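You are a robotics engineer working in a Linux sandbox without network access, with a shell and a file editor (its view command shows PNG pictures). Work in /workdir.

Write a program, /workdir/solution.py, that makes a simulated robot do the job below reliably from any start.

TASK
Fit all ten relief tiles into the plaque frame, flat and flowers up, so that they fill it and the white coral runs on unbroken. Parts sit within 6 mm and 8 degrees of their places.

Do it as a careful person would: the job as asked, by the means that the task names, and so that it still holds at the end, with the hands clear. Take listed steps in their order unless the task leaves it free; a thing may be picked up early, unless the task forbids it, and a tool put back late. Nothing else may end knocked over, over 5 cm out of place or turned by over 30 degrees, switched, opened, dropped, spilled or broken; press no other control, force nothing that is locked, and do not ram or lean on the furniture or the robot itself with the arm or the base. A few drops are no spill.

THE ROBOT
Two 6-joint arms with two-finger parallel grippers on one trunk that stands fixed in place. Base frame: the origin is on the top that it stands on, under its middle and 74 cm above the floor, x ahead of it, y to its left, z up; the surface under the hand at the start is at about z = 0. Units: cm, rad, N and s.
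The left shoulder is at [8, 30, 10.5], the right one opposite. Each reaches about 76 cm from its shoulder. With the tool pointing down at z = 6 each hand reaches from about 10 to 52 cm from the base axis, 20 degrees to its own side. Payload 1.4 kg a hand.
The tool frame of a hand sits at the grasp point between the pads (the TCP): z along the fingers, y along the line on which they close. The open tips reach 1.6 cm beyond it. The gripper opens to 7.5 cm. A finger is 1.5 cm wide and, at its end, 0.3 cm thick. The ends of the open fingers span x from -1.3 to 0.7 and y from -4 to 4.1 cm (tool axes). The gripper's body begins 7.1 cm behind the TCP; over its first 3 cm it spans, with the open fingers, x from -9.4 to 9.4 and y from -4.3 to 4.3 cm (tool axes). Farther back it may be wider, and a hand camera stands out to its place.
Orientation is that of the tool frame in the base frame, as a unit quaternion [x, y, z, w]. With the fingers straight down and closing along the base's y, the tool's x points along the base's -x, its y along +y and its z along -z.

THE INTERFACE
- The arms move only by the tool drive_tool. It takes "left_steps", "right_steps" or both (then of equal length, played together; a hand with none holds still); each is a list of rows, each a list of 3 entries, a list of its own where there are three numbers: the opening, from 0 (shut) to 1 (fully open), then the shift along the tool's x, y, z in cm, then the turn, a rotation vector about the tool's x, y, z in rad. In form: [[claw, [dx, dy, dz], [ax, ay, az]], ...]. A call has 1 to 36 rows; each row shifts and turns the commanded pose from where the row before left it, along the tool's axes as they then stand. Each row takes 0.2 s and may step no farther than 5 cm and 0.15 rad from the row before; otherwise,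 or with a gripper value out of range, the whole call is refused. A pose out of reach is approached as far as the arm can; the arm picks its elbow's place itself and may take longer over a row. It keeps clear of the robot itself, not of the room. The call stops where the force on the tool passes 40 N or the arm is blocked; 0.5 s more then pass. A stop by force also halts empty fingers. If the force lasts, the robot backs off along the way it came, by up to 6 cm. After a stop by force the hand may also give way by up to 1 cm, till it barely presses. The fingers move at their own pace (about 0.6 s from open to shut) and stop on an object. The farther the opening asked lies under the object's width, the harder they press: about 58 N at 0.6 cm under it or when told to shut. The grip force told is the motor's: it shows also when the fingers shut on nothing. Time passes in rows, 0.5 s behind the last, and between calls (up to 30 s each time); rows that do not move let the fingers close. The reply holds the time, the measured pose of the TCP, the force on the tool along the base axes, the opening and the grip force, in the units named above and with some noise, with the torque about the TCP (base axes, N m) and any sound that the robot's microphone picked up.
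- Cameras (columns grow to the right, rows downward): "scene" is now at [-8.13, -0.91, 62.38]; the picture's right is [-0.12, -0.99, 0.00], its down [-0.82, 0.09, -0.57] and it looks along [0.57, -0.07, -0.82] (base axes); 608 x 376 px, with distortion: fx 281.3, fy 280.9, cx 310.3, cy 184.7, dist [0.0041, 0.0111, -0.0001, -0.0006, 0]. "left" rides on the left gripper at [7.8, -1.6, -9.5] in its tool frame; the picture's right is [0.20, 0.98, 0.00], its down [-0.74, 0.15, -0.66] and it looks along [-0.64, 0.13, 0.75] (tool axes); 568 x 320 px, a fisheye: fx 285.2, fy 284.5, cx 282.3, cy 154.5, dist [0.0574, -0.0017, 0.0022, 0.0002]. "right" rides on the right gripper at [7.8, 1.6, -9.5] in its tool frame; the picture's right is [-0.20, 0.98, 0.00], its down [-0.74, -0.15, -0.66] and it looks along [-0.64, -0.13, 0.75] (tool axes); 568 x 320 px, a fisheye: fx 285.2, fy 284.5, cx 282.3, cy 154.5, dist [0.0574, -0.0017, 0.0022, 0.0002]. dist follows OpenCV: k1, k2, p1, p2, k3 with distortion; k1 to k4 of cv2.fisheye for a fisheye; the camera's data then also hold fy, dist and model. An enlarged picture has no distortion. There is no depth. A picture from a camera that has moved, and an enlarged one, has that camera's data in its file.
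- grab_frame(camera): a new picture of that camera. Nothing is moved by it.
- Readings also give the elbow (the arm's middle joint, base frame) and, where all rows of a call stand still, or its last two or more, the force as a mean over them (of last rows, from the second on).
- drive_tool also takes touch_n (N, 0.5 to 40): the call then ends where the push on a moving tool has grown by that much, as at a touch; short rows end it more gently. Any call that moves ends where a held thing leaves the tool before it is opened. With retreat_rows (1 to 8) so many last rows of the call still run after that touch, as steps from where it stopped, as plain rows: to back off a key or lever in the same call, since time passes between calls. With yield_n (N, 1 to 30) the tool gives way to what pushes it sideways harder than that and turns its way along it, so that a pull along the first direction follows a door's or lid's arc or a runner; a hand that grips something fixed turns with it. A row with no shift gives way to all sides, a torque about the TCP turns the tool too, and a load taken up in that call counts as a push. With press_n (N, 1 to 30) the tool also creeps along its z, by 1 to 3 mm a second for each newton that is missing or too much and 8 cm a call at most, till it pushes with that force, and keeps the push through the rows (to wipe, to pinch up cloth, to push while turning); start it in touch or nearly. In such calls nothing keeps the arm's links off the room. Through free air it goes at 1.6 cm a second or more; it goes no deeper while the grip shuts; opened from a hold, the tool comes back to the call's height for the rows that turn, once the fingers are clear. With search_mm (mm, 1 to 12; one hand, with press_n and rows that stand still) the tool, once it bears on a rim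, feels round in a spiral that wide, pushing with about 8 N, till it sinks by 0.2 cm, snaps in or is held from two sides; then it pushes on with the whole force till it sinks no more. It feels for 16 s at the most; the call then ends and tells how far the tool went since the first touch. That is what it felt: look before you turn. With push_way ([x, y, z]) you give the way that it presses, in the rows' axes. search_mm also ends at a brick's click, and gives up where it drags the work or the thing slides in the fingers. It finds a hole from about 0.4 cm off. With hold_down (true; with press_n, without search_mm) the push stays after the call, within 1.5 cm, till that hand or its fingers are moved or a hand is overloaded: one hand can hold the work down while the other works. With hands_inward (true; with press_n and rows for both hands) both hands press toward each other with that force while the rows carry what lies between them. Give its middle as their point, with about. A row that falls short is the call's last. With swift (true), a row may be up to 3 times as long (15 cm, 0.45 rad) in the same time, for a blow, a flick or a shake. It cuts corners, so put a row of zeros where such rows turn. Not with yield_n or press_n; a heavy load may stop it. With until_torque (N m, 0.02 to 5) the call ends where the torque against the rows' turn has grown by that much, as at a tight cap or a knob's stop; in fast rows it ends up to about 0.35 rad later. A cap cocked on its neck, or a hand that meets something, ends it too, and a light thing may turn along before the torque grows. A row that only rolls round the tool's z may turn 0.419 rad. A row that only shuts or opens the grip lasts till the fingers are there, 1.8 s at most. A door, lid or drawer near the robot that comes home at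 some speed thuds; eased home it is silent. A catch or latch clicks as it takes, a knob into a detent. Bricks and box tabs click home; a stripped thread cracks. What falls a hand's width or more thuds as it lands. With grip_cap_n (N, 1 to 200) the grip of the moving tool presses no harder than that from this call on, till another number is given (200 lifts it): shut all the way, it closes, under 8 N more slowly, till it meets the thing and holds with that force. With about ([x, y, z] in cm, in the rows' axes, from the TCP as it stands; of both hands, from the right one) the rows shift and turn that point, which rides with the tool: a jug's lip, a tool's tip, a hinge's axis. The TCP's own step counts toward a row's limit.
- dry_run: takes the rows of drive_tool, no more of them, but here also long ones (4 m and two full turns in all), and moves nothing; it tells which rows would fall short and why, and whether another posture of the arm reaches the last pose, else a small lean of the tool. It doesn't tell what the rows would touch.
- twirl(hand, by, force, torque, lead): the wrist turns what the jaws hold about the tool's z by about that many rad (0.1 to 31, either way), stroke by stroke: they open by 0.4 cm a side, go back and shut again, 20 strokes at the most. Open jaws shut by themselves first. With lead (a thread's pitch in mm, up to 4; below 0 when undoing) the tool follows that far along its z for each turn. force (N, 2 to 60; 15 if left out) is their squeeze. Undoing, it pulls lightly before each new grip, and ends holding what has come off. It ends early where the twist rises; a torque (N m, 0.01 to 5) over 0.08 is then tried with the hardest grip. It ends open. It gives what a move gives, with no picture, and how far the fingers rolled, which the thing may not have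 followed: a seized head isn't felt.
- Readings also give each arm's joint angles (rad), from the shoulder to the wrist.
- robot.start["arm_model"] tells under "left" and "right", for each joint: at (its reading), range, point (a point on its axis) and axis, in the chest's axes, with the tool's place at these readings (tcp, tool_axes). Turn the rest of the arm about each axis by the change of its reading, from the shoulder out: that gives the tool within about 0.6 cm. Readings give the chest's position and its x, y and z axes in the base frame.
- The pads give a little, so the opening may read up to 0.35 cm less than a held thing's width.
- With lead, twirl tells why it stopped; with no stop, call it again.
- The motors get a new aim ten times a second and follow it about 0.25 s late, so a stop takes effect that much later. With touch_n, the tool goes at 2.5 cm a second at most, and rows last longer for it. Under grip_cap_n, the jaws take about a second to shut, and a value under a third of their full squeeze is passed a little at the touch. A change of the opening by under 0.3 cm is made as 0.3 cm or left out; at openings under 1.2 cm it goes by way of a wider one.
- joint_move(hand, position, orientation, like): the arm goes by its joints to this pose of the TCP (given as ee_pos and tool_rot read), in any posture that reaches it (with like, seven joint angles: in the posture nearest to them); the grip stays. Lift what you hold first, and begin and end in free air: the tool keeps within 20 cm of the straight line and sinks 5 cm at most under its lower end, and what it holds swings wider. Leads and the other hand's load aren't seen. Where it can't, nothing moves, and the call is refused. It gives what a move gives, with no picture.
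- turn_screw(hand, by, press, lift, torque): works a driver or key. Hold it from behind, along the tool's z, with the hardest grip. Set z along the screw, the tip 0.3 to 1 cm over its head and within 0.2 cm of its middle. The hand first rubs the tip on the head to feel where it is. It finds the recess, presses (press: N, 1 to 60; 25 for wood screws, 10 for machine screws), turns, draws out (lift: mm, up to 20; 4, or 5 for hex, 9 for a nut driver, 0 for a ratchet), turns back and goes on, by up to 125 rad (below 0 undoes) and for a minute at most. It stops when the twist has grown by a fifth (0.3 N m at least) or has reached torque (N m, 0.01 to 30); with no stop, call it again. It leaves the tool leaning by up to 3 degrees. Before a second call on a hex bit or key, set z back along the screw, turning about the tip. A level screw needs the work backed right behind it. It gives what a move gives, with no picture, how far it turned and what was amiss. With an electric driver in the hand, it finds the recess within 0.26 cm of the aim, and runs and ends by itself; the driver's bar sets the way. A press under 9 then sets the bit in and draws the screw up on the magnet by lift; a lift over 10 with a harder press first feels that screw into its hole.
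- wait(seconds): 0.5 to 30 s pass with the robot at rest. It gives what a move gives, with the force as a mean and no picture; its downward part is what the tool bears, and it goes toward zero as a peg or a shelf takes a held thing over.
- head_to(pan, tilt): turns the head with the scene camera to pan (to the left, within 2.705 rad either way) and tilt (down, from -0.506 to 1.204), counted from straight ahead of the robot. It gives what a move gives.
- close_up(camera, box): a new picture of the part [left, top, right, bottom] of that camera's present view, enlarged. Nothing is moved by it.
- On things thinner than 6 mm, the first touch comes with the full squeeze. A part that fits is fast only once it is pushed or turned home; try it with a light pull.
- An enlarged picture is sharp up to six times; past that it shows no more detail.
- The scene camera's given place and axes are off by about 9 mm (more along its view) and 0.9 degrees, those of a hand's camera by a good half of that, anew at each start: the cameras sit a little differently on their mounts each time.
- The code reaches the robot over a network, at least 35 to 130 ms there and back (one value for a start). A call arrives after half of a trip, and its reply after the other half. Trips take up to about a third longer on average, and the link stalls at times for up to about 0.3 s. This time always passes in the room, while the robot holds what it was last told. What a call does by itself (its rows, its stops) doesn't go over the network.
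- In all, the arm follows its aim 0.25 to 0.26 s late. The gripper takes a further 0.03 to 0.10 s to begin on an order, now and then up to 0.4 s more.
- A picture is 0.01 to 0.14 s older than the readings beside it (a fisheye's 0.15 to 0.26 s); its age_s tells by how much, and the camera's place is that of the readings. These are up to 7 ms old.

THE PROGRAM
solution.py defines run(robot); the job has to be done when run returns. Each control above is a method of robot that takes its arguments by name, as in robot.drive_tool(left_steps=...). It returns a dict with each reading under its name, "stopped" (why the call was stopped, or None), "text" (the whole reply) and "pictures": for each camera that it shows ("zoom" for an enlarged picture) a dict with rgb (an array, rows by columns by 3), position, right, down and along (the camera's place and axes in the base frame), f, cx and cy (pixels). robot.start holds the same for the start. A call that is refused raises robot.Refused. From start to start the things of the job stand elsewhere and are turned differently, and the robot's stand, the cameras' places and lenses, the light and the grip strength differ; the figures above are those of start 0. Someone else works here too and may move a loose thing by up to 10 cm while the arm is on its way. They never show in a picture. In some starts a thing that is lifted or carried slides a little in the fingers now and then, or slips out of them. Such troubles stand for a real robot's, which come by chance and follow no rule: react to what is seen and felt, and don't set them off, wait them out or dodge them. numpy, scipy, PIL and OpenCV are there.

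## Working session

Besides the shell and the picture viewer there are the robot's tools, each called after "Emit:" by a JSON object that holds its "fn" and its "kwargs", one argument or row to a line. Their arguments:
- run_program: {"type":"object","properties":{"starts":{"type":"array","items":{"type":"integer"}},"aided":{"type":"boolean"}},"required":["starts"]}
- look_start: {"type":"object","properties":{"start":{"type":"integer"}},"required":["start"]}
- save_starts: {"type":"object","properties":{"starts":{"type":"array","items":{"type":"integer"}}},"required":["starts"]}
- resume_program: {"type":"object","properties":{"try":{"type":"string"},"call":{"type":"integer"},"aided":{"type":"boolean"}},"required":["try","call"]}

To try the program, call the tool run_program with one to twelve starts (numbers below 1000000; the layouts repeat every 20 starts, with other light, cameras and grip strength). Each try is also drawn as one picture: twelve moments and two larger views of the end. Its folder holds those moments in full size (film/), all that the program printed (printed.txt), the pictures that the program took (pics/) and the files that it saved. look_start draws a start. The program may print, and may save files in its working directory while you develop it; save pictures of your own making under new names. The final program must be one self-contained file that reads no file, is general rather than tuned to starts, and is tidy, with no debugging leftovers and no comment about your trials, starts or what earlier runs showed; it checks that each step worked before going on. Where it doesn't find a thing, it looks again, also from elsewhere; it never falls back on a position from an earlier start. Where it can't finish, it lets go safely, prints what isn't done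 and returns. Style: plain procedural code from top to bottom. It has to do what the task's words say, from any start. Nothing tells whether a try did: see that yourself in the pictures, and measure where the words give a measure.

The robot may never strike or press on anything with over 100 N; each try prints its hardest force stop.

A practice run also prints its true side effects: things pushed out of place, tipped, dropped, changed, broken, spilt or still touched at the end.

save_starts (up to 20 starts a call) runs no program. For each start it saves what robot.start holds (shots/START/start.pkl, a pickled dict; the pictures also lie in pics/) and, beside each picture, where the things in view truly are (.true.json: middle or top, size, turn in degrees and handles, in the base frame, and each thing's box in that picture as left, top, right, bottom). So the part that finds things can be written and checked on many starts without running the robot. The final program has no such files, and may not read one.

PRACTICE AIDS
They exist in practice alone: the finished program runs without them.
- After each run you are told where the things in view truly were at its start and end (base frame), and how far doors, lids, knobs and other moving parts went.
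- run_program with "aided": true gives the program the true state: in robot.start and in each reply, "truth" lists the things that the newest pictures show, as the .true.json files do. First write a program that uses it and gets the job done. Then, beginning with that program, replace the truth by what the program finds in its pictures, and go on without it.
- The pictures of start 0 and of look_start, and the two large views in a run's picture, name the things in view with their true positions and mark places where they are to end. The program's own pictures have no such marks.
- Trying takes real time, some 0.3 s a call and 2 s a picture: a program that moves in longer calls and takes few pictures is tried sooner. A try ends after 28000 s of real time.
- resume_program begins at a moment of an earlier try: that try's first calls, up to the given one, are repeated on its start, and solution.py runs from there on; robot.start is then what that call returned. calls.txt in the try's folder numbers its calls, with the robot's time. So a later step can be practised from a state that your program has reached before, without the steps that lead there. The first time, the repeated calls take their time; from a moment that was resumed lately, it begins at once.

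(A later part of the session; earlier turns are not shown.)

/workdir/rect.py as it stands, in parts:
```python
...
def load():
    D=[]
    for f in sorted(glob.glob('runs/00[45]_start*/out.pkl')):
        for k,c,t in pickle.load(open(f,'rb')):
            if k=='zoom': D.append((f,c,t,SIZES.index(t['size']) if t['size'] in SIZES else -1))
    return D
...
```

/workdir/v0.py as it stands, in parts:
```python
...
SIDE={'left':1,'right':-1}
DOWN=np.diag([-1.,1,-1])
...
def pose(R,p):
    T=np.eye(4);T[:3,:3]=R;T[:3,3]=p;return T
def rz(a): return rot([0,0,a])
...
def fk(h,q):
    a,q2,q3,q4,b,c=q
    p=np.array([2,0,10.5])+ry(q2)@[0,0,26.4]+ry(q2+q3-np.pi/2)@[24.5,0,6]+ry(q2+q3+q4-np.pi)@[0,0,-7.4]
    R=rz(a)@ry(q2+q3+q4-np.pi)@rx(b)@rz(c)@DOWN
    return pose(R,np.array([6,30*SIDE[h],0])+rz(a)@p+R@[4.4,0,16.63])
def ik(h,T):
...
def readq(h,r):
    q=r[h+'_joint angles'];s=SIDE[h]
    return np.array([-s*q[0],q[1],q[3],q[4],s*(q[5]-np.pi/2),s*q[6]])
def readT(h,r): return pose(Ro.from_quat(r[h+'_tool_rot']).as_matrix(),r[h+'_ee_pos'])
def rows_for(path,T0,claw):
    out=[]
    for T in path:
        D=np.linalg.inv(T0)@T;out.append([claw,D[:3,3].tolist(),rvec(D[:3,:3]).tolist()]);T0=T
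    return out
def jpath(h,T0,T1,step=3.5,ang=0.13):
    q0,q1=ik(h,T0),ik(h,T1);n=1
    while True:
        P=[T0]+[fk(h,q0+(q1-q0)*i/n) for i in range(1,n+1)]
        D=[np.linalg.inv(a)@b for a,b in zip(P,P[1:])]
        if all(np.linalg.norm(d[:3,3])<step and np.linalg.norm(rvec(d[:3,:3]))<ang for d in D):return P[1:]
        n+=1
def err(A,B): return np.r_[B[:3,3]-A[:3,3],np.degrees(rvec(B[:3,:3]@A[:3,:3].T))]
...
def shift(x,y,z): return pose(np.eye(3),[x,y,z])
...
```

View /workdir/start0/pics/000_scene.png

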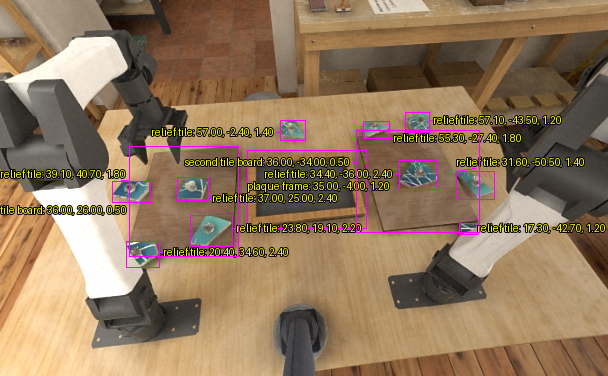

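```bash
cd /workdir && cat > sh1.py <<'E'
from v0 import *
o=pickle.load(open('runs/006_start3/out.pkl','rb'))
print([(i,t[0],t[1]['f'],t[1]['rgb'].shape) for i,t in enumerate(o)])
o2=pickle.load(open('runs/007_start7/out.pkl','rb'))
print([(i,t[0],t[1]) for i,t in enumerate(o2)])
E
python3 sh1.py; cat runs/006_start3/log.txt | cut -c1-220 | head -40
```

```text
[(0, '2 above 7', 271.2, (568, 568, 3)), (1, '2 above 4', 271.2, (568, 568, 3)), (2, '2 above 2.6', 271.2, (568, 568, 3)), (3, '2 above 1.9', 271.2, (568, 568, 3)), (4, '2 at', 271.2, (568, 568, 3)), (5, 'side open', 1583.0, (378, 608, 3)), (6, '2 shut', 271.2, (568, 568, 3)), (7, 'side shut', 1583.0, (378, 608, 3)), (8, '2 up', 176.0, (568, 568, 3)), (9, '2 up', 176.0, (568, 568, 3)), (10, '2 up', 176.0, (568, 568, 3)), (11, '1 above 7', 271.2, (568, 568, 3)), (12, '1 above 4', 271.2, (568, 568, 3)), (13, '1 above 2.6', 271.2, (568, 568, 3)), (14, '1 above 1.9', 271.2, (568, 568, 3)), (15, '1 at', 271.2, (568, 568, 3)), (16, 'side open', 1583.0, (378, 608, 3)), (17, '1 shut', 271.2, (568, 568, 3)), (18, 'side shut', 1580.9, (378, 608, 3)), (19, '1 up', 176.0, (568, 568, 3)), (20, '1 up', 176.0, (568, 568, 3)), (21, '1 up', 176.0, (568, 568, 3)), (22, '7 above 7', 271.2, (568, 568, 3)), (23, '7 above 4', 271.2, (568, 568, 3)), (24, '7 above 2.6', 271.2, (568, 568, 3)), (25, '7 above 1.9', 271.2, (568, 568, 3)), (26, '7 at', 271.2, (568, 568, 3)), (27, 'side open', 1578.9, (378, 608, 3)), (28, '7 shut', 271.2, (568, 568, 3)), (29, 'side shut', 1578.9, (378, 608, 3)), (30, '7 up', 176.0, (568, 568, 3)), (31, '7 up', 176.0, (568, 568, 3)), (32, '7 up', 176.0, (568, 568, 3))]
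[(0, 'left', ('fingers', 1)), (1, 'left', ('fingers', 0.6)), (2, 'left', ('fingers', 0.36)), (3, 'left', ('frame', [35.0, -4.0, 1.2])), (4, 'left', ('frame', [35.0, -4.0, 1.2])), (5, 'left', ('frame', [35.0, -4.0, 1.2])), (6, 'left', ('frame', [35.0, -4.0, 1.2])), (7, 'left', ('frame', [35.0, -4.0, 1.2])), (8, 'right', ('fingers', 1)), (9, 'right', ('fingers', 0.6)), (10, 'right', ('fingers', 0.36)), (11, 'right', ('frame', [35.0, -4.0, 1.2])), (12, 'right', ('frame', [35.0, -4.0, 1.2])), (13, 'right', ('frame', [35.0, -4.0, 1.2])), (14, 'right', ('frame', [35.0, -4.0, 1.2])), (15, 'right', ('frame', [35.0, -4.0, 1.2]))]
left None 2.0 err [-0.01  -0.04  -0.03  -0.249  0.516 -0.383] [2.5, 0.8, 1.2] 4.5 0.0
left None 2.8 err [ 0.01  -0.08   0.11  -0.1    0.206 -0.383] [-0.2, 0.3, 2.0] 4.5 0.0
tile 0.863016648870777 [37.898 34.751  1.356] [ -0.444  -2.158 -63.91 ] in tool [-0.452 -0.811  7.551]
left None 4.9 err [-0.036 -0.042  0.148  0.095  0.352 -0.143] [0.6, 0.3, 0.9] 4.5 0.0
tile 0.8825995422406075 [37.89  34.77   1.397] [ -0.549  -2.236 -63.865] in tool [-0.384 -0.022  7.105]
left None 7.5 err [-0.045 -0.005  0.052 -0.005  0.053 -0.127] [0.6, 0.7, 0.7] 4.5 0.0
tile 0.7936441574808258 [37.779 34.815  1.422] [ -0.138  -2.126 -63.802] in tool [-0.235  0.103  3.877]
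left None 9.8 err [ 0.017  0.001  0.013 -0.027 -0.029 -0.268] [-0.1, 0.5, 1.0] 4.5 0.1
tile 0.7309276936323406 [37.766 34.711  1.392] [ -0.012  -1.948 -63.943] in tool [-0.166 -0.006  2.59 ]
left None 11.9 err [ 0.01  -0.008  0.222 -0.239 -0.194 -0.41 ] [3.0, 3.0, 8.4] 4.5 0.0
at 0.7045203454315153 [-0.255  0.01   2.135] [ -0.176   0.135 115.439]
left None 15.2 err [-0.2    0.042  0.182  0.225  0.417 -0.153] [1.8, 0.9, 6.5] 2.73 26.4
shut 0.6937150157649074 [-0.267 -0.543  2.073] [  0.47   -0.686 115.832]
left None 17.8 err [ 0.1    0.072 -0.398  0.22  -0.095 -0.149] [0.3, -1.2, -2.5] 2.73 26.8
up 0.6931524914202478 [-0.273 -0.517  2.061] [  0.579  -0.662 115.936]
left None 20.9 err [ 0.01   0.152 -0.028  0.366 -0.402  0.112] [-5.0, -1.0, -1.8] 2.73 26.0
up 0.7006556714009394 [-0.273 -0.543  2.095] [  0.73   -0.675 115.888]
left None 24.1 err [-0.07   0.062 -0.178  0.019  0.317 -0.155] [1.1, 0.8, -0.4] 2.73 26.4
up 0.6944018139923431 [-0.136 -0.496  2.111] [  0.468  -0.485 115.937]
left None 26.6 err [-0.07  -0.008  0.212  0.066 -0.042 -0.151] [4.0, 1.6, 6.9] 2.73 26.4
left None 28.5 err [-0.06   0.012  0.262  0.014 -0.195 -0.151] [0.7, -0.2, 0.5] 4.53 0.1
left None 29.7 err [-0.01   0.082 -0.228  0.064 -0.041  0.002] [-0.2, -0.5, -0.2] 4.53 0.1
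left None 31.3 err [-0.01  -0.1   -0.07  -0.263 -0.509 -0.23 ] [2.1, 1.7, 2.2] 4.53 0.2
left None 32.1 err [-0.25  -0.06  -0.01  -0.26  -0.253 -0.127] [-0.9, -0.6, 2.1] 4.53 0.1
tile 0.8998108170864363 [25.238 29.238  1.584] [   0.466   -1.773 -113.043] in tool [-1.213 -1.151  7.213]
left None 34.4 err [-0.25   0.051 -0.042  0.303  0.295  0.123] [-2.1, -1.9, -1.3] 4.53 0.0
tile 0.9501332449706832 [25.259 29.21   1.585] [   0.368   -1.899 -112.965] in tool [-0.399 -0.315  6.963]
left None 37.1 err [-0.122  0.094  0.072  0.217  0.078  0.398] [0.1, -0.2, 0.2] 4.53 0.1
tile 0.9071736230117046 [25.161 29.203  1.572] [   0.45    -1.691 -112.883] in tool [-0.116  0.164  4.125]
left None 39.3 err [-0.116  0.002  0.092  0.057 -0.137  0.162] [-0.5, 0.7, 0.6] 4.53 0.0
tile 0.8279247517307634 [25.104 29.133  1.566] [   0.579   -1.608 -113.182] in tool [-0.279  0.077  2.622]
left None 41.4 err [-0.135 -0.026  0.147  0.145  0.002 -0.227] [0.9, 0.5, 5.9] 4.53 0.1
at 0.7989943187118433 [-0.318  0.024  1.972] [ -0.112  -0.034 164.318]
left None 44.6 err [-0.335  0.154  0.137  0.258  0.822 -0.08 ] [-1.6, -0.5, 4.4] 2.67 20.9
shut 0.788681482854875 [-0.316 -0.584  1.974] [ -0.405  -1.399 164.493]
left None 47.2 err [ 0.045  0.184 -0.233  0.3    0.206 -0.074] [-1.3, 0.5, -1.8] 2.67 21.5
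up 0.7917141392657134 [-0.348 -0.61   1.938] [  0.059  -1.518 164.553]
left None 50.1 err [-0.025  0.154 -0.233  0.349  0.104  0.03 ] [-2.2, -1.4, -3.0] 2.67 21.6
up 0.7228836990375908 [-0.287 -0.56   1.931] [  0.135  -1.495 164.455]
left None 53.4 err [-0.205  0.064 -0.053  0.149  0.257 -0.333] [3.6, 1.2, 0.7] 2.67 21.1
```

```bash
cd /workdir && cat > sh1.py <<'E'
from v0 import *
o=pickle.load(open('runs/006_start3/out.pkl','rb'))
o2=pickle.load(open('runs/007_start7/out.pkl','rb'))
ims=[o[0][1]['rgb'],o[6][1]['rgb'],o[9][1]['rgb'],o2[3][2]['rgb'],o2[4][2]['rgb'],o2[12][2]['rgb']]
cv2.imwrite('pics/a.png',np.vstack([np.hstack(ims[:3]),np.hstack(ims[3:])])[...,::-1])
E
python3 sh1.py
```

```text
(no output)
```

View /workdir/pics/a.png

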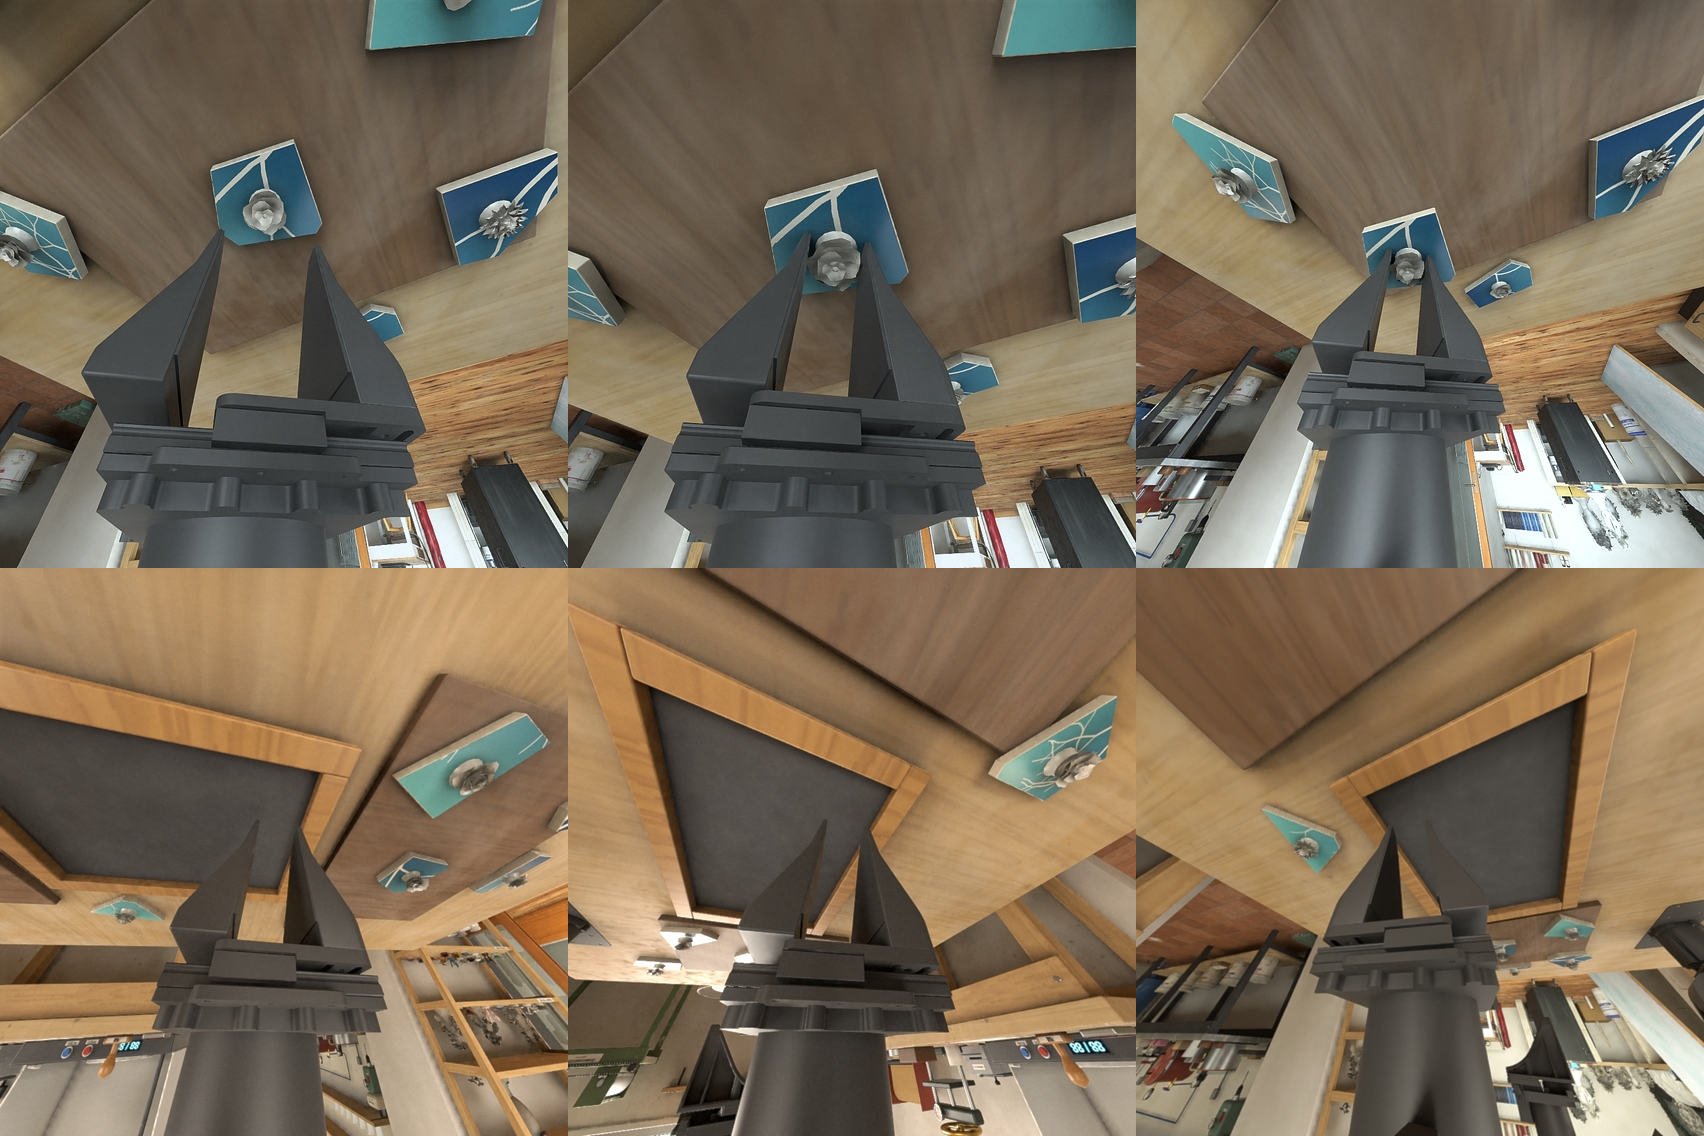

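```bash
cd /workdir && cat > exp.py <<'E'
def run(robot):
    s=robot.start;log=open('log.txt','w');rng=np.random.default_rng(1)
    def say(*a): print(*a,file=log,flush=True)
    cmd={h:readT(h,s) for h in SIDE};out=[]
    def play(h,P,tag,claw=.6,**k):
        for i in range(0,len(P),36):
            r=robot.drive_tool(**{h+'_steps':rows_for(P[i:i+36],cmd[h],claw)},**k);cmd[h]=P[i:i+36][-1]
        out.append((tag,ik(h,cmd[h]),readq(h,r),cmd[h],readT(h,r),r['t'],r[h+'_ft_force'],r['stopped']))
        return r
    def go(h,T,tag,**k): return play(h,jpath(h,cmd[h],T),tag,**k)
    F=[t for t in s['truth'] if t['name']=='plaque frame'][0]['centre']
    h='left';T0=pose(rz(-.8)@DOWN,[F[0]-2,F[1]+8,6.5])
    go(h,shift(0,0,4)@T0,'up');go(h,T0,'go');q0=ik(h,T0)
    for i in range(2): play(h,[T0]*3,'still')
    for sgn in (1,-1,-1,1):
        for i in range(8): play(h,[fk(h,ik(h,cmd[h])+sgn*np.radians(.12)*np.array([1,1,-1,1,1,1]))],'ramp')
    pics=[]
    for name,amps in (('plain',[]),('d1',[.8,-.7,.6,-.5,.4,-.3,.2,-.1]),('d2',[.8,.8,-.6,-.6,.45,.45,-.3,-.3,.2,.2,-.1,-.1]),('d3',[.6,-.45,.3,-.15])):
        for i in range(10):
            q=q0+np.radians(rng.uniform(-.4,.4,6))
            r=play(h,[fk(h,q+np.radians(a)*np.array([1,1,-1,1,1,1])) for a in amps+[0]],name)
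            if name in('plain','d1'): pics.append((len(out)-1,robot.close_up(camera=h,box=[0,0,568,320])['pictures']['zoom']))
    go(h,T0,'go')
    r=go(h,shift(0,0,-6)@T0,'press');say(r['text'])
    r=play(h,[cmd[h]]*2,'after');say(r['text'])
    r=play(h,[shift(0,0,3)@cmd[h]]*3,'after');say(r['text'])
    cmd[h]=readT(h,r)
    r=go(h,shift(0,0,-6)@cmd[h],'touch',touch_n=5);say(r['text'])
    r=play(h,[cmd[h]]*2,'after');say(r['text'])
    r=play(h,[shift(0,0,3)@cmd[h]]*3,'after');say(r['text'])
    pickle.dump((out,pics,F),open('out.pkl','wb'))
E
cat v0.py exp.py > solution.py
```

```text
(no output)
```

Emit:
{"fn": "run_program", "kwargs": {
  "starts": [0,7],
  "aided": true
}}

```text
start 0: the program ran to its end; ended at 116 s after 103 calls; force stops 0; side effects: none; picture: runs/008_start0/film.png
truly, at the start (base frame, cm): plaque frame middle [35.0, -4.0, 1.2], turned -90.0 degrees; relief tile middle [20.4, 34.6, 2.4], turned -155.0 degrees; relief tile middle [23.8, 19.1, 2.2], turned -114.0 degrees; relief tile middle [37.0, 25.0, 2.4], turned -65.0 degrees; relief tile middle [39.1, 40.7, 1.8], turned 157.0 degrees; relief tile middle [57.0, -2.4, 1.4], turned 126.0 degrees; relief tile middle [17.3, -42.7, 1.2], turned -74.0 degrees; relief tile middle [31.6, -50.5, 1.4], turned 102.0 degrees; relief tile middle [34.4, -36.0, 2.4], turned -133.0 degrees; relief tile middle [55.3, -27.4, 1.8], turned 117.0 degrees; relief tile middle [57.1, -43.5, 1.2], turned -119.0 degrees; tile board middle [36.0, 26.0, 0.5], turned -90.0 degrees; second tile board middle [36.0, -34.0, 0.5], turned -90.0 degrees
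truly, at the end (base frame, cm): plaque frame middle [35.0, -4.0, 1.2], turned -90.0 degrees; relief tile middle [20.4, 34.6, 2.4], turned -155.0 degrees; relief tile middle [23.8, 19.1, 2.2], turned -114.0 degrees; relief tile middle [37.0, 25.0, 2.4], turned -65.0 degrees; relief tile middle [39.1, 40.7, 1.8], turned 157.0 degrees; relief tile middle [57.0, -2.4, 1.4], turned 126.0 degrees; relief tile middle [17.3, -42.7, 1.2], turned -74.0 degrees; relief tile middle [31.6, -50.5, 1.4], turned 102.0 degrees; relief tile middle [34.4, -36.0, 2.4], turned -133.0 degrees; relief tile middle [55.3, -27.4, 1.8], turned 117.0 degrees; relief tile middle [57.1, -43.5, 1.2], turned -119.0 degrees; tile board middle [36.0, 26.0, 0.5], turned -90.0 degrees; second tile board middle [36.0, -34.0, 0.5], turned -90.0 degrees

start 7: the program ran to its end; ended at 122 s after 103 calls; force stops 1, the hardest at 45 N; side effects: none; picture: runs/008_start7/film.png
truly, at the start (base frame, cm): plaque frame middle [35.0, -4.0, 1.2], turned -90.0 degrees; relief tile middle [23.1, 35.9, 2.4], turned 122.0 degrees; relief tile middle [23.8, 19.1, 2.2], turned -114.0 degrees; relief tile middle [37.0, 25.0, 2.4], turned -65.0 degrees; relief tile middle [35.9, 41.2, 1.6], turned -97.0 degrees; relief tile middle [54.6, 15.1, 2.1], turned 113.0 degrees; relief tile middle [23.5, -27.0, 2.2], turned 41.0 degrees; relief tile middle [16.1, -45.5, 1.4], turned -103.0 degrees; relief tile middle [35.1, -37.0, 2.4], turned -131.0 degrees; relief tile middle [52.9, -13.7, 1.4], turned -103.0 degrees; relief tile middle [57.2, -41.6, 1.6], turned -109.0 degrees; tile board middle [36.0, 26.0, 0.5], turned -90.0 degrees; second tile board middle [36.7, -35.0, 0.5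], turned -89.0 degrees
truly, at the end (base frame, cm): plaque frame middle [35.0, -4.0, 1.2], turned -90.0 degrees; relief tile middle [23.1, 35.9, 2.4], turned 122.0 degrees; relief tile middle [23.8, 19.1, 2.2], turned -114.0 degrees; relief tile middle [37.0, 25.0, 2.4], turned -65.0 degrees; relief tile middle [35.9, 41.2, 1.6], turned -97.0 degrees; relief tile middle [54.6, 15.1, 2.1], turned 113.0 degrees; relief tile middle [23.5, -27.0, 2.2], turned 41.0 degrees; relief tile middle [16.1, -45.5, 1.4], turned -103.0 degrees; relief tile middle [35.1, -37.0, 2.4], turned -131.0 degrees; relief tile middle [52.9, -13.7, 1.4], turned -103.0 degrees; relief tile middle [57.2, -41.6, 1.6], turned -109.0 degrees; second tile board middle [36.7, -35.0, 0.5], turned -89.0 degrees; tile board middle [36.0, 26.0, 0.5], turned -90.0 degrees
```

```bash
cd /workdir && cat runs/008_start7/log.txt | cut -c1-900; cat > an.py <<'E'
from v0 import *
for s in (0,7):
    out,pics,F=pickle.load(open(f'runs/008_start{s}/out.pkl','rb'))
    for tag,qc,qm,Tc,Tm,t,f,st in out:
        if tag in('up','go','still','ramp','press','after','touch'): print(tag,'%.1f'%t,np.degrees(qm-qc).round(2),err(Tc,Tm).round(2),f,Tc[2,3].round(2),Tm[2,3].round(2),st)
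    for name in('plain','d1','d2','d3'):
        o=[x for x in out if x[0]==name]
        e=np.array([np.degrees(x[2]-x[1]) for x in o]);E=np.array([err(x[3],x[4]) for x in o])
        print(name,e.mean(0),e.std(0),E.mean(0),E.std(0))
E
python3 an.py
```

```text
t: 115.3
left_ee_pos: [33.03, 3.91, 3.07]
left_tool_rot: [0.391, 0.92, 0.0, 0.002]
left_ft_force: [-2.8, 1.7, 0.5]
left_torque: [0.01, 0.01, 0.01]
left_finger_gap: 4.5
left_grip_force: 0.1
left_joint angles: [0.771, 0.611, 0.0, 1.4, 1.126, 1.573, -0.031]
left_elbow: [18.3, 17.99, 32.07]
right_ee_pos: [39.87, -29.74, 13.09]
right_tool_rot: [0.002, 1.0, 0.003, 0.002]
right_ft_force: [-0.6, 0.7, -0.4]
right_torque: [-0.01, 0.01, 0.0]
right_finger_gap: 7.5
right_grip_force: 0.0
right_joint angles: [0.003, 0.433, 0.0, 1.271, 1.433, 1.566, 0.007]
right_elbow: [19.1, -29.89, 34.52]
left joints allow a turn about the tool's z of: [2.094, -2.094]
chest position: [-0.0, -0.0, 10.5]
chest axes: [[1.0, 0.0, 0.0], [0.0, 1.0, 0.0], [0.0, 0.0, 1.0]]
head pan, tilt: [-0.176, 0.977]
stops so far: 1, the hardest at 45 N
stopped in row 2 (left hand): the force on the tool passed its limit at 45 N (the readings are from after the stop); the commanded pose is now the measured one
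t: 116.3
left_ee_pos: [33.03, 3.9, 3.07]
left_tool_rot: [0.391, 0.92, 0.0, 0.002]
left_ft_force: [-2.3, 2.1, -0.2]
left_mean force: [-2.24, 2.42, -0.13]
left_torque: [0.02, -0.02, 0.0]
left_finger_gap: 4.5
left_grip_force: 0.0
left_joint angles: [0.771, 0.611, 0.0, 1.4, 1.126, 1.573, -0.031]
left_elbow: [18.3, 17.99, 32.07]
right_ee_pos: [39.87, -29.74, 13.09]
right_tool_rot: [0.002, 1.0, 0.003, 0.002]
right_ft_force: [0.6, -0.5, -0.6]
right_mean force: [0.15, -0.24, -0.12]
right_torque: [-0.01, 0.02, 0.0]
right_finger_gap: 7.5
right_grip_force: 0.0
right_joint angles: [0.003, 0.433, 0.0, 1.271, 1.433, 1.566, 0.007]
right_elbow: [19.1, -29.89, 34.52]
left joints allow a turn about the tool's z of: [2.094, -2.094]
chest position: [-0.0, -0.0, 10.5]
chest axes: [[1.0, 0.0, 0.0], [0.0, 1.0, 0.0], [0.0, 0.0, 1.0]]
head pan, tilt: [-0.176, 0.977]
stops so far: 1, the hardest at 45 N
t: 117.5
left_ee_pos: [33.13, 3.92, 5.93]
left_tool_rot: [0.391, 0.92, 0.001, 0.001]
left_ft_force: [1.0, -0.8, -0.7]
left_mean force: [1.35, -0.94, -1.16]
left_torque: [0.03, 0.01, 0.02]
left_finger_gap: 4.5
left_grip_force: 0.1
left_joint angles: [0.771, 0.599, 0.0, 1.306, 1.236, 1.573, -0.033]
left_elbow: [18.1, 18.19, 32.3]
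right_ee_pos: [39.87, -29.74, 13.09]
right_tool_rot: [0.001, 1.0, 0.003, 0.002]
right_ft_force: [-0.3, -0.2, -0.2]
right_mean force: [0.24, -0.01, 0.07]
right_torque: [0.01, 0.0, 0.03]
right_finger_gap: 7.5
right_grip_force: 0.1
right_joint angles: [0.003, 0.433, 0.0, 1.271, 1.433, 1.566, 0.007]
right_elbow: [19.1, -29.89, 34.52]
left joints allow a turn about the tool's z of: [2.094, -2.094]
chest position: [-0.0, -0.0, 10.5]
chest axes: [[1.0, 0.0, 0.0], [0.0, 1.0, 0.0], [0.0, 0.0, 1.0]]
head pan, tilt: [-0.176, 0.977]
stops so far: 1, the hardest at 45 N
t: 119.8
left_ee_pos: [33.12, 3.88, 3.06]
left_tool_rot: [0.391, 0.92, 0.0, 0.002]
left_ft_force: [-1.6, 1.7, -0.3]
left_torque: [0.05, 0.01, 0.01]
left_finger_gap: 4.5
left_grip_force: 0.0
left_joint angles: [0.771, 0.614, 0.0, 1.395, 1.129, 1.573, -0.031]
left_elbow: [18.4, 18.01, 32.11]
right_ee_pos: [39.87, -29.74, 13.09]
right_tool_rot: [0.001, 1.0, 0.003, 0.002]
right_ft_force: [-0.1, 0.3, 0.6]
right_torque: [0.01, 0.0, -0.03]
right_finger_gap: 7.5
right_grip_force: 0.1
right_joint angles: [0.003, 0.433, 0.0, 1.271, 1.433, 1.566, 0.007]
right_elbow: [19.1, -29.89, 34.52]
left joints allow a turn about the tool's z of: [2.094, -2.094]
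chest position: [-0.0, -0.0, 10.5]
chest axes: [[1.0, 0.0, 0.0], [0.0, 1.0, 0.0], [0.0, 0.0, 1.0]]
head pan, tilt: [-0.176, 0.977]
stops so far: 1, the hardest at 45 N
stopped in row 2 (left hand): the force on the tool changed by as much as was asked; the commanded pose now lies on the row's line, as far along as the tool got
t: 120.8
left_ee_pos: [33.12, 3.88, 3.06]
left_tool_rot: [0.391, 0.92, 0.0, 0.002]
left_ft_force: [-1.2, 1.2, -0.2]
left_mean force: [-1.24, 0.97, -0.2]
left_torque: [-0.01, 0.0, -0.07]
left_finger_gap: 4.5
left_grip_force: 0.2
left_joint angles: [0.771, 0.614, 0.0, 1.395, 1.129, 1.573, -0.031]
left_elbow: [18.4, 18.01, 32.11]
right_ee_pos: [39.87, -29.74, 13.09]
right_tool_rot: [0.001, 1.0, 0.003, 0.002]
right_ft_force: [0.5, 0.3, 1.3]
right_mean force: [0.14, 0.12, -0.03]
right_torque: [0.01, 0.03, -0.01]
right_finger_gap: 7.5
right_grip_force: 0.1
right_joint angles: [0.003, 0.433, 0.0, 1.271, 1.433, 1.566, 0.007]
right_elbow: [19.1, -29.89, 34.52]
left joints allow a turn about the tool's z of: [2.094, -2.094]
chest position: [-0.0, -0.0, 10.5]
chest axes: [[1.0, 0.0, 0.0], [0.0, 1.0, 0.0], [0.0, 0.0, 1.0]]
head pan, tilt: [-0.176, 0.977]
stops so far: 1, the hardest at 45 N
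t: 122.0
left_ee_pos: [33.12, 3.83, 5.83]
left_tool_rot: [0.392, 0.92, 0.0, 0.001]
left_ft_force: [1.2, -0.3, -1.9]
left_mean force: [0.26, -0.04, -1.59]
left_torque: [-0.02, 0.01, 0.01]
left_finger_gap: 4.5
left_grip_force: 0.0
left_joint angles: [0.773, 0.6, 0.0, 1.306, 1.232, 1.573, -0.031]
left_elbow: [18.09, 18.19, 32.3]
right_ee_pos: [39.87, -29.74, 13.09]
right_tool_rot: [0.001, 1.0, 0.003, 0.002]
right_ft_force: [-1.0, 0.6, -0.7]
right_mean force: [0.27, 0.07, -0.19]
right_torque: [0.06, 0.0, 0.02]
right_finger_gap: 7.5
right_grip_force: 0.0
right_joint angles: [0.003, 0.433, 0.0, 1.271, 1.433, 1.566, 0.007]
right_elbow: [19.1, -29.89, 34.52]
left joints allow a turn about the tool's z of: [2.094, -2.094]
chest position: [-0.0, -0.0, 10.5]
chest axes: [[1.0, 0.0, 0.0], [0.0, 1.0, 0.0], [0.0, 0.0, 1.0]]
head pan, tilt: [-0.176, 0.977]
stops so far: 1, the hardest at 45 N
up 2.4 [-0.05  0.13 -0.38 -0.02 -0.22  0.74] [-0.01 -0.22  0.04 -0.26 -0.02  0.66] [-4.4, 4.1, -1.7] 10.5 10.54 None
go 3.3 [-0.05  0.18 -0.05  0.11 -0.22  0.23] [-0.16 -0.06 -0.12  0.18  0.42  0.19] [2.7, -1.7, -0.1] 6.5 6.38 None
still 4.5 [-0.05  0.18 -0.05  0.23 -0.22  0.23] [-0.17 -0.05 -0.12  0.18  0.42  0.19] [2.6, -2.2, 1.1] 6.5 6.38 None
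still 5.6 [-0.05  0.18 -0.05  0.23 -0.22  0.23] [-0.18 -0.04 -0.11  0.18  0.42  0.19] [2.5, -2.3, -0.1] 6.5 6.39 None
ramp 6.4 [-0.17 -0.11  0.42 -0.01 -0.22  0.11] [-0.27 -0.02 -0.06  0.01  0.42 -0.05] [2.7, -2.4, 0.4] 6.48 6.42 None
ramp 7.1 [-0.12 -0.23  0.6  -0.3  -0.34 -0.01] [-0.25 -0.04 -0.12 -0.16  0.42 -0.18] [1.3, -3.3, 0.0] 6.46 6.34 None
ramp 7.9 [-0.13 -0.06 -0.09  0.1  -0.23 -0.13] [-0.13 -0.1   0.05 -0.17  0.22 -0.27] [-3.8, 3.8, -0.7] 6.44 6.49 None
ramp 8.6 [-0.13 -0.18  0.15 -0.02 -0.3  -0.08] [-0.16 -0.08  0.05 -0.23  0.17 -0.3 ] [-2.6, 2.6, 0.3] 6.41 6.46 None
ramp 9.4 [-0.2  -0.19  0.1  -0.14 -0.42 -0.2 ] [-0.11 -0.15  0.08 -0.4   0.17 -0.39] [-1.7, 1.9, -0.1] 6.39 6.47 None
ramp 10.1 [ 0.03 -0.25  0.22 -0.2  -0.42 -0.32] [-0.06 -0.1   0.07 -0.46  0.12 -0.26] [-2.7, 2.7, -0.6] 6.37 6.44 None
ramp 10.9 [-0.09 -0.37  0.34 -0.21 -0.31 -0.21] [-0.11 -0.11  0.1  -0.46 -0.08 -0.4 ] [0.1, -0.9, -0.8] 6.35 6.45 None
ramp 11.6 [-0.16 -0.15 -0.06 -0.22 -0.38 -0.33] [-0.01 -0.18  0.1  -0.48 -0.02 -0.38] [-4.8, 2.9, -0.9] 6.33 6.43 None
ramp 12.4 [-0.04 -0.03 -0.29  0.02 -0.26 -0.21] [ 0.05 -0.12  0.13 -0.31 -0.02 -0.14] [-2.0, 2.6, -0.1] 6.35 6.48 None
ramp 13.2 [ 0.03 -0.02 -0.13  0.02 -0.14  0.02] [ 0.   -0.05  0.06 -0.1   0.09 -0.01] [2.7, -2.0, 0.4] 6.37 6.43 None
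ramp 13.9 [ 0.15  0.1  -0.25  0.26 -0.02  0.14] [0.06 0.04 0.04 0.07 0.1  0.23] [1.9, -2.0, 0.1] 6.39 6.43 None
ramp 14.7 [ 0.04  0.33 -0.42  0.38  0.1   0.15] [0.07 0.02 0.02 0.24 0.1  0.21] [-0.4, 1.0, -0.2] 6.41 6.43 None
ramp 15.4 [ 0.16  0.22 -0.09  0.16  0.05  0.04] [ 0.    0.08 -0.1   0.3   0.15  0.09] [4.1, -2.4, 0.2] 6.44 6.34 None
ramp 16.2 [ 0.11  0.34 -0.21  0.28  0.17  0.16] [ 0.02  0.12 -0.13  0.47  0.15  0.22] [0.5, 0.8, -0.3] 6.46 6.33 None
ramp 16.9 [ 0.23  0.46 -0.38  0.4   0.06  0.11] [ 0.08  0.14 -0.13  0.43  0.24  0.31] [0.6, 1.2, -0.9] 6.48 6.35 None
ramp 17.7 [ 0.23  0.3  -0.45  0.34  0.13 -0.  ] [0.12 0.09 0.   0.15 0.06 0.19] [-2.6, 3.0, -2.2] 6.5 6.5 None
ramp 18.4 [ 0.24  0.42 -0.62  0.46  0.25  0.12] [ 0.2   0.11  0.01  0.28 -0.04  0.39] [1.7, -0.5, 0.7] 6.52 6.53 None
ramp 19.2 [ 0.19  0.42 -0.34  0.35  0.25  0.24] [ 0.11  0.1  -0.09  0.38  0.11  0.42] [1.3, -0.6, -0.1] 6.54 6.45 None
ramp 19.9 [ 0.31  0.54 -0.58  0.47  0.14  0.19] [ 0.19  0.12 -0.1   0.34  0.2   0.4 ] [-0.5, 1.6, -1.8] 6.56 6.46 None
ramp 20.7 [ 0.2   0.66 -0.58  0.42  0.21  0.31] [ 0.12  0.08 -0.18  0.51  0.2   0.54] [1.1, -1.5, 0.1] 6.59 6.41 None
ramp 21.4 [ 0.14  0.5  -0.3   0.26  0.21  0.31] [ 0.1   0.05 -0.16  0.38  0.08  0.37] [3.7, -4.3, 1.1] 6.61 6.45 None
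ramp 22.2 [ 0.26  0.33 -0.13  0.15  0.1   0.26] [ 0.09  0.14 -0.11  0.34  0.18  0.51] [0.6, -0.1, -0.5] 6.63 6.52 None
ramp 22.9 [ 0.16  0.34 -0.14  0.27  0.05 -0.14] [ 0.09  0.12 -0.11  0.3   0.27  0.13] [1.9, -1.4, 0.4] 6.65 6.54 None
ramp 23.7 [ 0.16  0.46 -0.49  0.39  0.17 -0.02] [ 0.15  0.12 -0.11  0.32  0.21  0.22] [-0.9, 0.0, -0.7] 6.67 6.56 None
ramp 24.4 [ 0.16  0.34 -0.14  0.15  0.05 -0.14] [ 0.13  0.1  -0.13  0.15  0.21 -0.02] [2.1, -2.7, 1.0] 6.65 6.52 None
ramp 25.2 [ 0.04  0.22 -0.13  0.15  0.04 -0.26] [ 0.06  0.06 -0.08  0.19  0.11 -0.26] [-1.5, 0.4, -0.8] 6.63 6.55 None
ramp 26.0 [ 0.14  0.21 -0.3   0.03 -0.08 -0.26] [ 0.11 -0.06  0.03 -0.18 -0.05 -0.14] [-3.9, 3.7, -0.6] 6.61 6.64 None
ramp 26.7 [ 0.02 -0.02 -0.01 -0.21 -0.2  -0.38] [ 0.02 -0.09 -0.03 -0.25  0.16 -0.38] [1.6, -1.8, 1.6] 6.59 6.56 None
ramp 27.5 [-0.1  -0.03 -0.   -0.1  -0.14 -0.22] [-0.05 -0.13 -0.01 -0.21  0.06 -0.47] [-1.5, 1.1, 0.1] 6.56 6.55 None
ramp 28.2 [-0.16  0.14 -0.34  0.07 -0.15 -0.22] [-0.01 -0.19  0.05 -0.17 -0.03 -0.35] [-3.8, 2.9, -0.9] 6.54 6.59 None
ramp 29.0 [-0.16  0.02 -0.17 -0.17 -0.27 -0.34] [-0.05 -0.22  0.05 -0.34 -0.03 -0.59] [-0.1, -1.4, 1.8] 6.52 6.57 None
ramp 29.7 [-0.05 -0.1  -0.05 -0.06 -0.1  -0.06] [-0.05 -0.15  0.1  -0.3  -0.12 -0.21] [-0.6, 0.5, 0.2] 6.5 6.6 None
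go 109.9 [ 0.    0.41 -0.05 -0.06  0.18 -0.17] [ 0.05  0.04 -0.27  0.3   0.12 -0.21] [-2.2, 1.4, -1.0] 6.5 6.23 None
press 110.8 [ 0.   -2.41  0.29  1.63  0.18 -0.06] [-0.25  0.34  1.49 -0.22 -0.53 -0.06] [4.6, -3.3, 33.9] 0.5 1.99 None
after 111.8 [ 0.   -2.41  0.29  1.63  0.18 -0.06] [-0.24  0.35  1.48 -0.22 -0.53  0.04] [1.8, -1.6, 32.7] 0.5 1.98 None
after 113.0 [ 0.12 -0.07  0.72 -0.68  0.18 -0.06] [ 0.07  0.11 -0.26  0.06 -0.15 -0.06] [-2.9, 2.4, -0.1] 3.5 3.24 None
touch 114.1 [-0.11 -4.   -7.06 10.91  0.26  0.11] [-0.01 -0.    5.72  0.17 -0.19  0.  ] [0.4, -1.2, 0.5] -2.76 2.96 stopped in row 1 (left hand): the force on the tool changed by as much as was asked; the commanded pose now lies on the row's line, as far along as the tool got
after 115.0 [-0.11 -3.88 -7.06 10.91  0.26  0.11] [-0.01  0.01  5.72  0.17 -0.19  0.  ] [-0.5, -0.2, 0.2] -2.76 2.96 None
after 116.2 [-0.16 -2.75 -8.26 11.04  0.26  0.11] [-0.1  -0.01  5.53  0.17 -0.19 -0.15] [-0.6, 1.0, -1.9] 0.24 5.77 None
plain [-0.     0.177 -0.243  0.156 -0.18  -0.017] [0.096 0.207 0.182 0.194 0.154 0.19 ] [-0.004 -0.058 -0.014 -0.062  0.197 -0.018] [0.062 0.037 0.091 0.092 0.213 0.241]
d1 [ 0.028  0.185 -0.265  0.122 -0.118 -0.018] [0.083 0.117 0.215 0.164 0.076 0.169] [ 0.028 -0.049 -0.023 -0.027  0.108 -0.01 ] [0.031 0.068 0.042 0.093 0.111 0.118]
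d2 [ 0.002  0.034  0.276 -0.239  0.013 -0.08 ] [0.045 0.138 0.34  0.28  0.118 0.081] [-0.014  0.021 -0.128  0.053  0.04  -0.051] [0.051 0.07  0.092 0.109 0.128 0.079]
d3 [ 0.059  0.036  0.295 -0.425 -0.004 -0.021] [0.082 0.134 0.234 0.112 0.064 0.06 ] [ 0.045 -0.013 -0.16  -0.084 -0.072 -0.011] [0.064 0.07  0.065 0.077 0.124 0.1  ]
up 2.4 [ 0.    0.25  0.14 -0.3  -0.27  0.11] [ 0.   -0.14 -0.22 -0.17  0.19  0.15] [3.0, -3.1, 0.1] 10.5 10.28 None
go 3.4 [-0.05  0.01  0.36 -0.17 -0.27  0.11] [-0.16 -0.   -0.17 -0.08  0.41  0.04] [3.6, -2.1, 1.2] 6.5 6.33 None
still 4.6 [-0.05  0.07  0.36 -0.17 -0.27  0.11] [-0.17  0.01 -0.18 -0.08  0.41  0.04] [2.9, -3.2, -0.2] 6.5 6.32 None
still 5.8 [-0.05  0.01  0.36 -0.17 -0.27  0.11] [-0.17  0.02 -0.17 -0.08  0.41  0.04] [3.1, -2.1, 1.0] 6.5 6.33 None
ramp 6.7 [-0.17  0.06  0.07 -0.01 -0.11 -0.01] [-0.12 -0.07 -0.04  0.02  0.16 -0.05] [-3.4, 3.1, -1.1] 6.48 6.44 None
ramp 7.5 [-0.12 -0.06  0.42 -0.18 -0.11 -0.13] [-0.14 -0.04 -0.1  -0.04  0.12 -0.18] [0.7, -2.4, 0.3] 6.46 6.36 None
ramp 8.3 [-0.13 -0.18  0.14 -0.02 -0.18 -0.13] [-0.1  -0.07  0.03 -0.1   0.07 -0.27] [-2.9, 2.3, -1.3] 6.44 6.47 None
ramp 9.1 [-0.13 -0.3   0.38 -0.25 -0.07 -0.08] [-0.13 -0.06  0.01 -0.21 -0.08 -0.3 ] [-0.5, 1.2, 0.5] 6.41 6.42 None
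ramp 9.9 [-0.08 -0.3   0.27 -0.26 -0.19 -0.26] [-0.06 -0.11  0.12 -0.49 -0.04 -0.39] [-0.9, 0.7, -0.8] 6.39 6.51 None
ramp 10.7 [-0.2  -0.42  0.5  -0.38 -0.19 -0.32] [-0.13 -0.11  0.08 -0.4  -0.03 -0.42] [-0.1, -0.5, 0.8] 6.37 6.45 None
ramp 11.5 [-0.21 -0.54  0.74 -0.5  -0.26 -0.21] [-0.18 -0.09  0.03 -0.36 -0.12 -0.51] [0.6, 0.5, -0.2] 6.35 6.38 None
ramp 12.3 [-0.16 -0.55  0.86 -0.62 -0.26 -0.33] [-0.16 -0.07  0.01 -0.38 -0.06 -0.59] [-2.5, 0.9, 0.6] 6.33 6.34 None
ramp 13.1 [-0.09 -0.43  0.51 -0.32 -0.14 -0.1 ] [-0.1  -0.07  0.06 -0.21 -0.06 -0.25] [-2.5, 2.5, -0.3] 6.35 6.41 None
ramp 13.9 [ 0.03 -0.25  0.5  -0.38 -0.14  0.02] [-0.06 -0.04 -0.04 -0.29 -0.08 -0.01] [0.9, -2.1, 1.5] 6.37 6.33 None
ramp 14.7 [-0.08 -0.13  0.55 -0.26 -0.02  0.2 ] [-0.15  0.05 -0.12  0.17  0.05  0.08] [0.3, -0.4, -1.4] 6.39 6.27 None
ramp 15.4 [-0.08 -0.01  0.03  0.04  0.1   0.26] [-0.04  0.02 -0.    0.19 -0.01  0.21] [1.8, -2.0, 0.3] 6.41 6.41 None
ramp 16.2 [ 0.04  0.05  0.14 -0.02  0.05  0.15] [ 0.02  0.05 -0.08  0.15  0.09  0.2 ] [2.0, -2.5, 0.3] 6.44 6.36 None
ramp 17.1 [-0.01  0.17  0.19 -0.01  0.17  0.27] [-0.05  0.08 -0.17  0.32  0.09  0.33] [-0.1, -0.3, 0.3] 6.46 6.29 None
ramp 17.9 [0.11 0.29 0.02 0.11 0.06 0.28] [ 0.01  0.13 -0.14  0.28  0.18  0.42] [3.4, -2.4, -0.1] 6.48 6.34 None
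ramp 18.6 [ 0.12  0.41 -0.1   0.23  0.13  0.34] [-0.02  0.12 -0.17  0.39  0.33  0.3 ] [-1.0, 1.2, -1.6] 6.5 6.33 None
ramp 19.4 [-0.05 -0.1   0.47 -0.17  0.25  0.35] [-0.07  0.13 -0.14  0.28 -0.04  0.43] [2.5, -3.0, 0.4] 6.52 6.38 None
ramp 20.2 [ 0.07  0.14  0.35 -0.05  0.14  0.35] [-0.06  0.14 -0.14  0.43  0.22  0.42] [-0.9, 0.6, -1.2] 6.54 6.4 None
ramp 21.1 [0.08 0.26 0.11 0.07 0.14 0.36] [-0.04  0.15 -0.16  0.39  0.31  0.4 ] [-0.9, 0.9, -1.2] 6.56 6.4 None
ramp 21.9 [ 0.2   0.09  0.28 -0.09  0.09  0.08] [ 0.04  0.16 -0.15  0.26  0.19  0.13] [-2.1, 2.6, -1.7] 6.59 6.44 None
ramp 22.6 [ 0.03  0.21 -0.13  0.03  0.21  0.2 ] [ 0.1   0.02 -0.06  0.19 -0.08  0.27] [1.3, -0.7, 0.5] 6.61 6.55 None
ramp 23.4 [ 0.04 -0.01  0.44 -0.25  0.22  0.14] [-0.04  0.15 -0.19  0.3   0.07  0.25] [2.8, -1.7, 0.4] 6.63 6.44 None
ramp 24.2 [ 0.04  0.11  0.2  -0.13  0.16  0.15] [ 0.02  0.14 -0.21  0.36  0.12  0.34] [-0.8, 0.8, -1.4] 6.65 6.44 None
ramp 25.1 [0.1  0.23 0.08 0.1  0.17 0.27] [ 0.01  0.12 -0.17  0.43  0.16  0.37] [1.3, -0.7, -1.2] 6.67 6.5 None
ramp 25.8 [ 0.04  0.11  0.2  -0.13  0.05  0.04] [-0.02  0.09 -0.16  0.26  0.16  0.13] [2.3, -2.6, -0.5] 6.65 6.49 None
ramp 26.6 [-0.08 -0.01  0.27 -0.14  0.04 -0.08] [-0.11  0.05 -0.11  0.09  0.16 -0.11] [-0.5, 0.2, -0.2] 6.63 6.52 None
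ramp 27.4 [ 0.03 -0.13  0.16 -0.15 -0.08 -0.2 ] [-0.03 -0.03  0.   -0.13  0.05 -0.14] [0.1, 0.2, 0.7] 6.61 6.61 None
ramp 28.2 [-0.2  -0.14  0.22 -0.21 -0.02  0.02] [-0.09 -0.1   0.04 -0.13 -0.14 -0.23] [-1.3, 2.8, -1.3] 6.59 6.63 None
ramp 29.0 [-0.21 -0.37  0.4  -0.39 -0.14 -0.1 ] [-0.13 -0.1  -0.   -0.15 -0.09 -0.37] [0.9, -1.1, 2.0] 6.56 6.56 None
ramp 29.8 [-0.22 -0.26  0.52 -0.45 -0.03 -0.16] [-0.11 -0.08 -0.04 -0.22 -0.13 -0.25] [-2.2, 2.9, -0.5] 6.54 6.5 None
ramp 30.6 [-0.16 -0.38  0.64 -0.63 -0.15 -0.28] [-0.11 -0.08 -0.04 -0.39 -0.14 -0.44] [-0.2, -0.1, 0.3] 6.52 6.48 None
ramp 31.4 [-0.05 -0.22  0.47 -0.29 -0.22 -0.29] [-0.11 -0.02 -0.07 -0.17  0.19 -0.32] [-3.0, 2.9, 1.0] 6.5 6.43 None
go 114.2 [-0.05 -0.22  1.16 -0.97  0.18 -0.06] [-0.13  0.08 -0.34  0.17 -0.19 -0.21] [3.6, -4.1, 1.2] 6.5 6.16 None
press 115.3 [-0.05 -1.49 -3.61  4.84  0.13 -0.06] [ 0.03 -0.09  2.57 -0.09 -0.21 -0.21] [-2.8, 1.7, 0.5] 0.5 3.07 stopped in row 2 (left hand): the force on the tool passed its limit at 45 N (the readings are from after the stop); the commanded pose is now the measured one
after 116.3 [-0.05 -1.49 -3.61  4.84  0.13 -0.06] [ 0.03 -0.1   2.57 -0.09 -0.21 -0.21] [-2.3, 2.1, -0.2] 0.5 3.07 None
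after 117.5 [-0.05 -0.53 -4.67  5.17  0.13 -0.17] [ 0.13 -0.08  2.43  0.06 -0.15 -0.21] [1.0, -0.8, -0.7] 3.5 5.93 None
touch 119.8 [-0.02 -1.97 -4.17  6.   -0.02  0.12] [-0.01 -0.04  3.13 -0.15 -0.06 -0.  ] [-1.6, 1.7, -0.3] -0.07 3.06 stopped in row 2 (left hand): the force on the tool changed by as much as was asked; the commanded pose now lies on the row's line, as far along as the tool got
after 120.8 [-0.02 -1.97 -4.17  6.   -0.02  0.12] [-0.01 -0.04  3.13 -0.15 -0.06 -0.  ] [-1.2, 1.2, -0.2] -0.07 3.06 None
after 122.0 [-0.13 -1.01 -5.1   5.98 -0.02  0.12] [-0.01 -0.09  2.9  -0.11  0.04 -0.11] [1.2, -0.3, -1.9] 2.93 5.83 None
plain [-0.063 -0.007  0.204 -0.016 -0.043 -0.092] [0.094 0.159 0.212 0.165 0.116 0.197] [-0.11   0.016 -0.072  0.111  0.162 -0.184] [0.075 0.036 0.082 0.127 0.165 0.205]
d1 [ 0.028  0.013  0.13  -0.084 -0.026 -0.087] [0.051 0.067 0.172 0.186 0.079 0.101] [-0.015  0.024 -0.062  0.032  0.071 -0.092] [0.046 0.04  0.051 0.113 0.1   0.106]
d2 [-0.061 -0.167  0.493 -0.371  0.071 -0.08 ] [0.076 0.158 0.318 0.197 0.083 0.13 ] [-0.061  0.028 -0.107  0.034 -0.064 -0.144] [0.044 0.051 0.055 0.065 0.098 0.129]
d3 [-0.078 -0.204  0.759 -0.608  0.042 -0.05 ] [0.094 0.133 0.173 0.145 0.08  0.095] [-0.076  0.04  -0.197  0.017 -0.04  -0.115] [0.03  0.061 0.041 0.094 0.121 0.105]
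```

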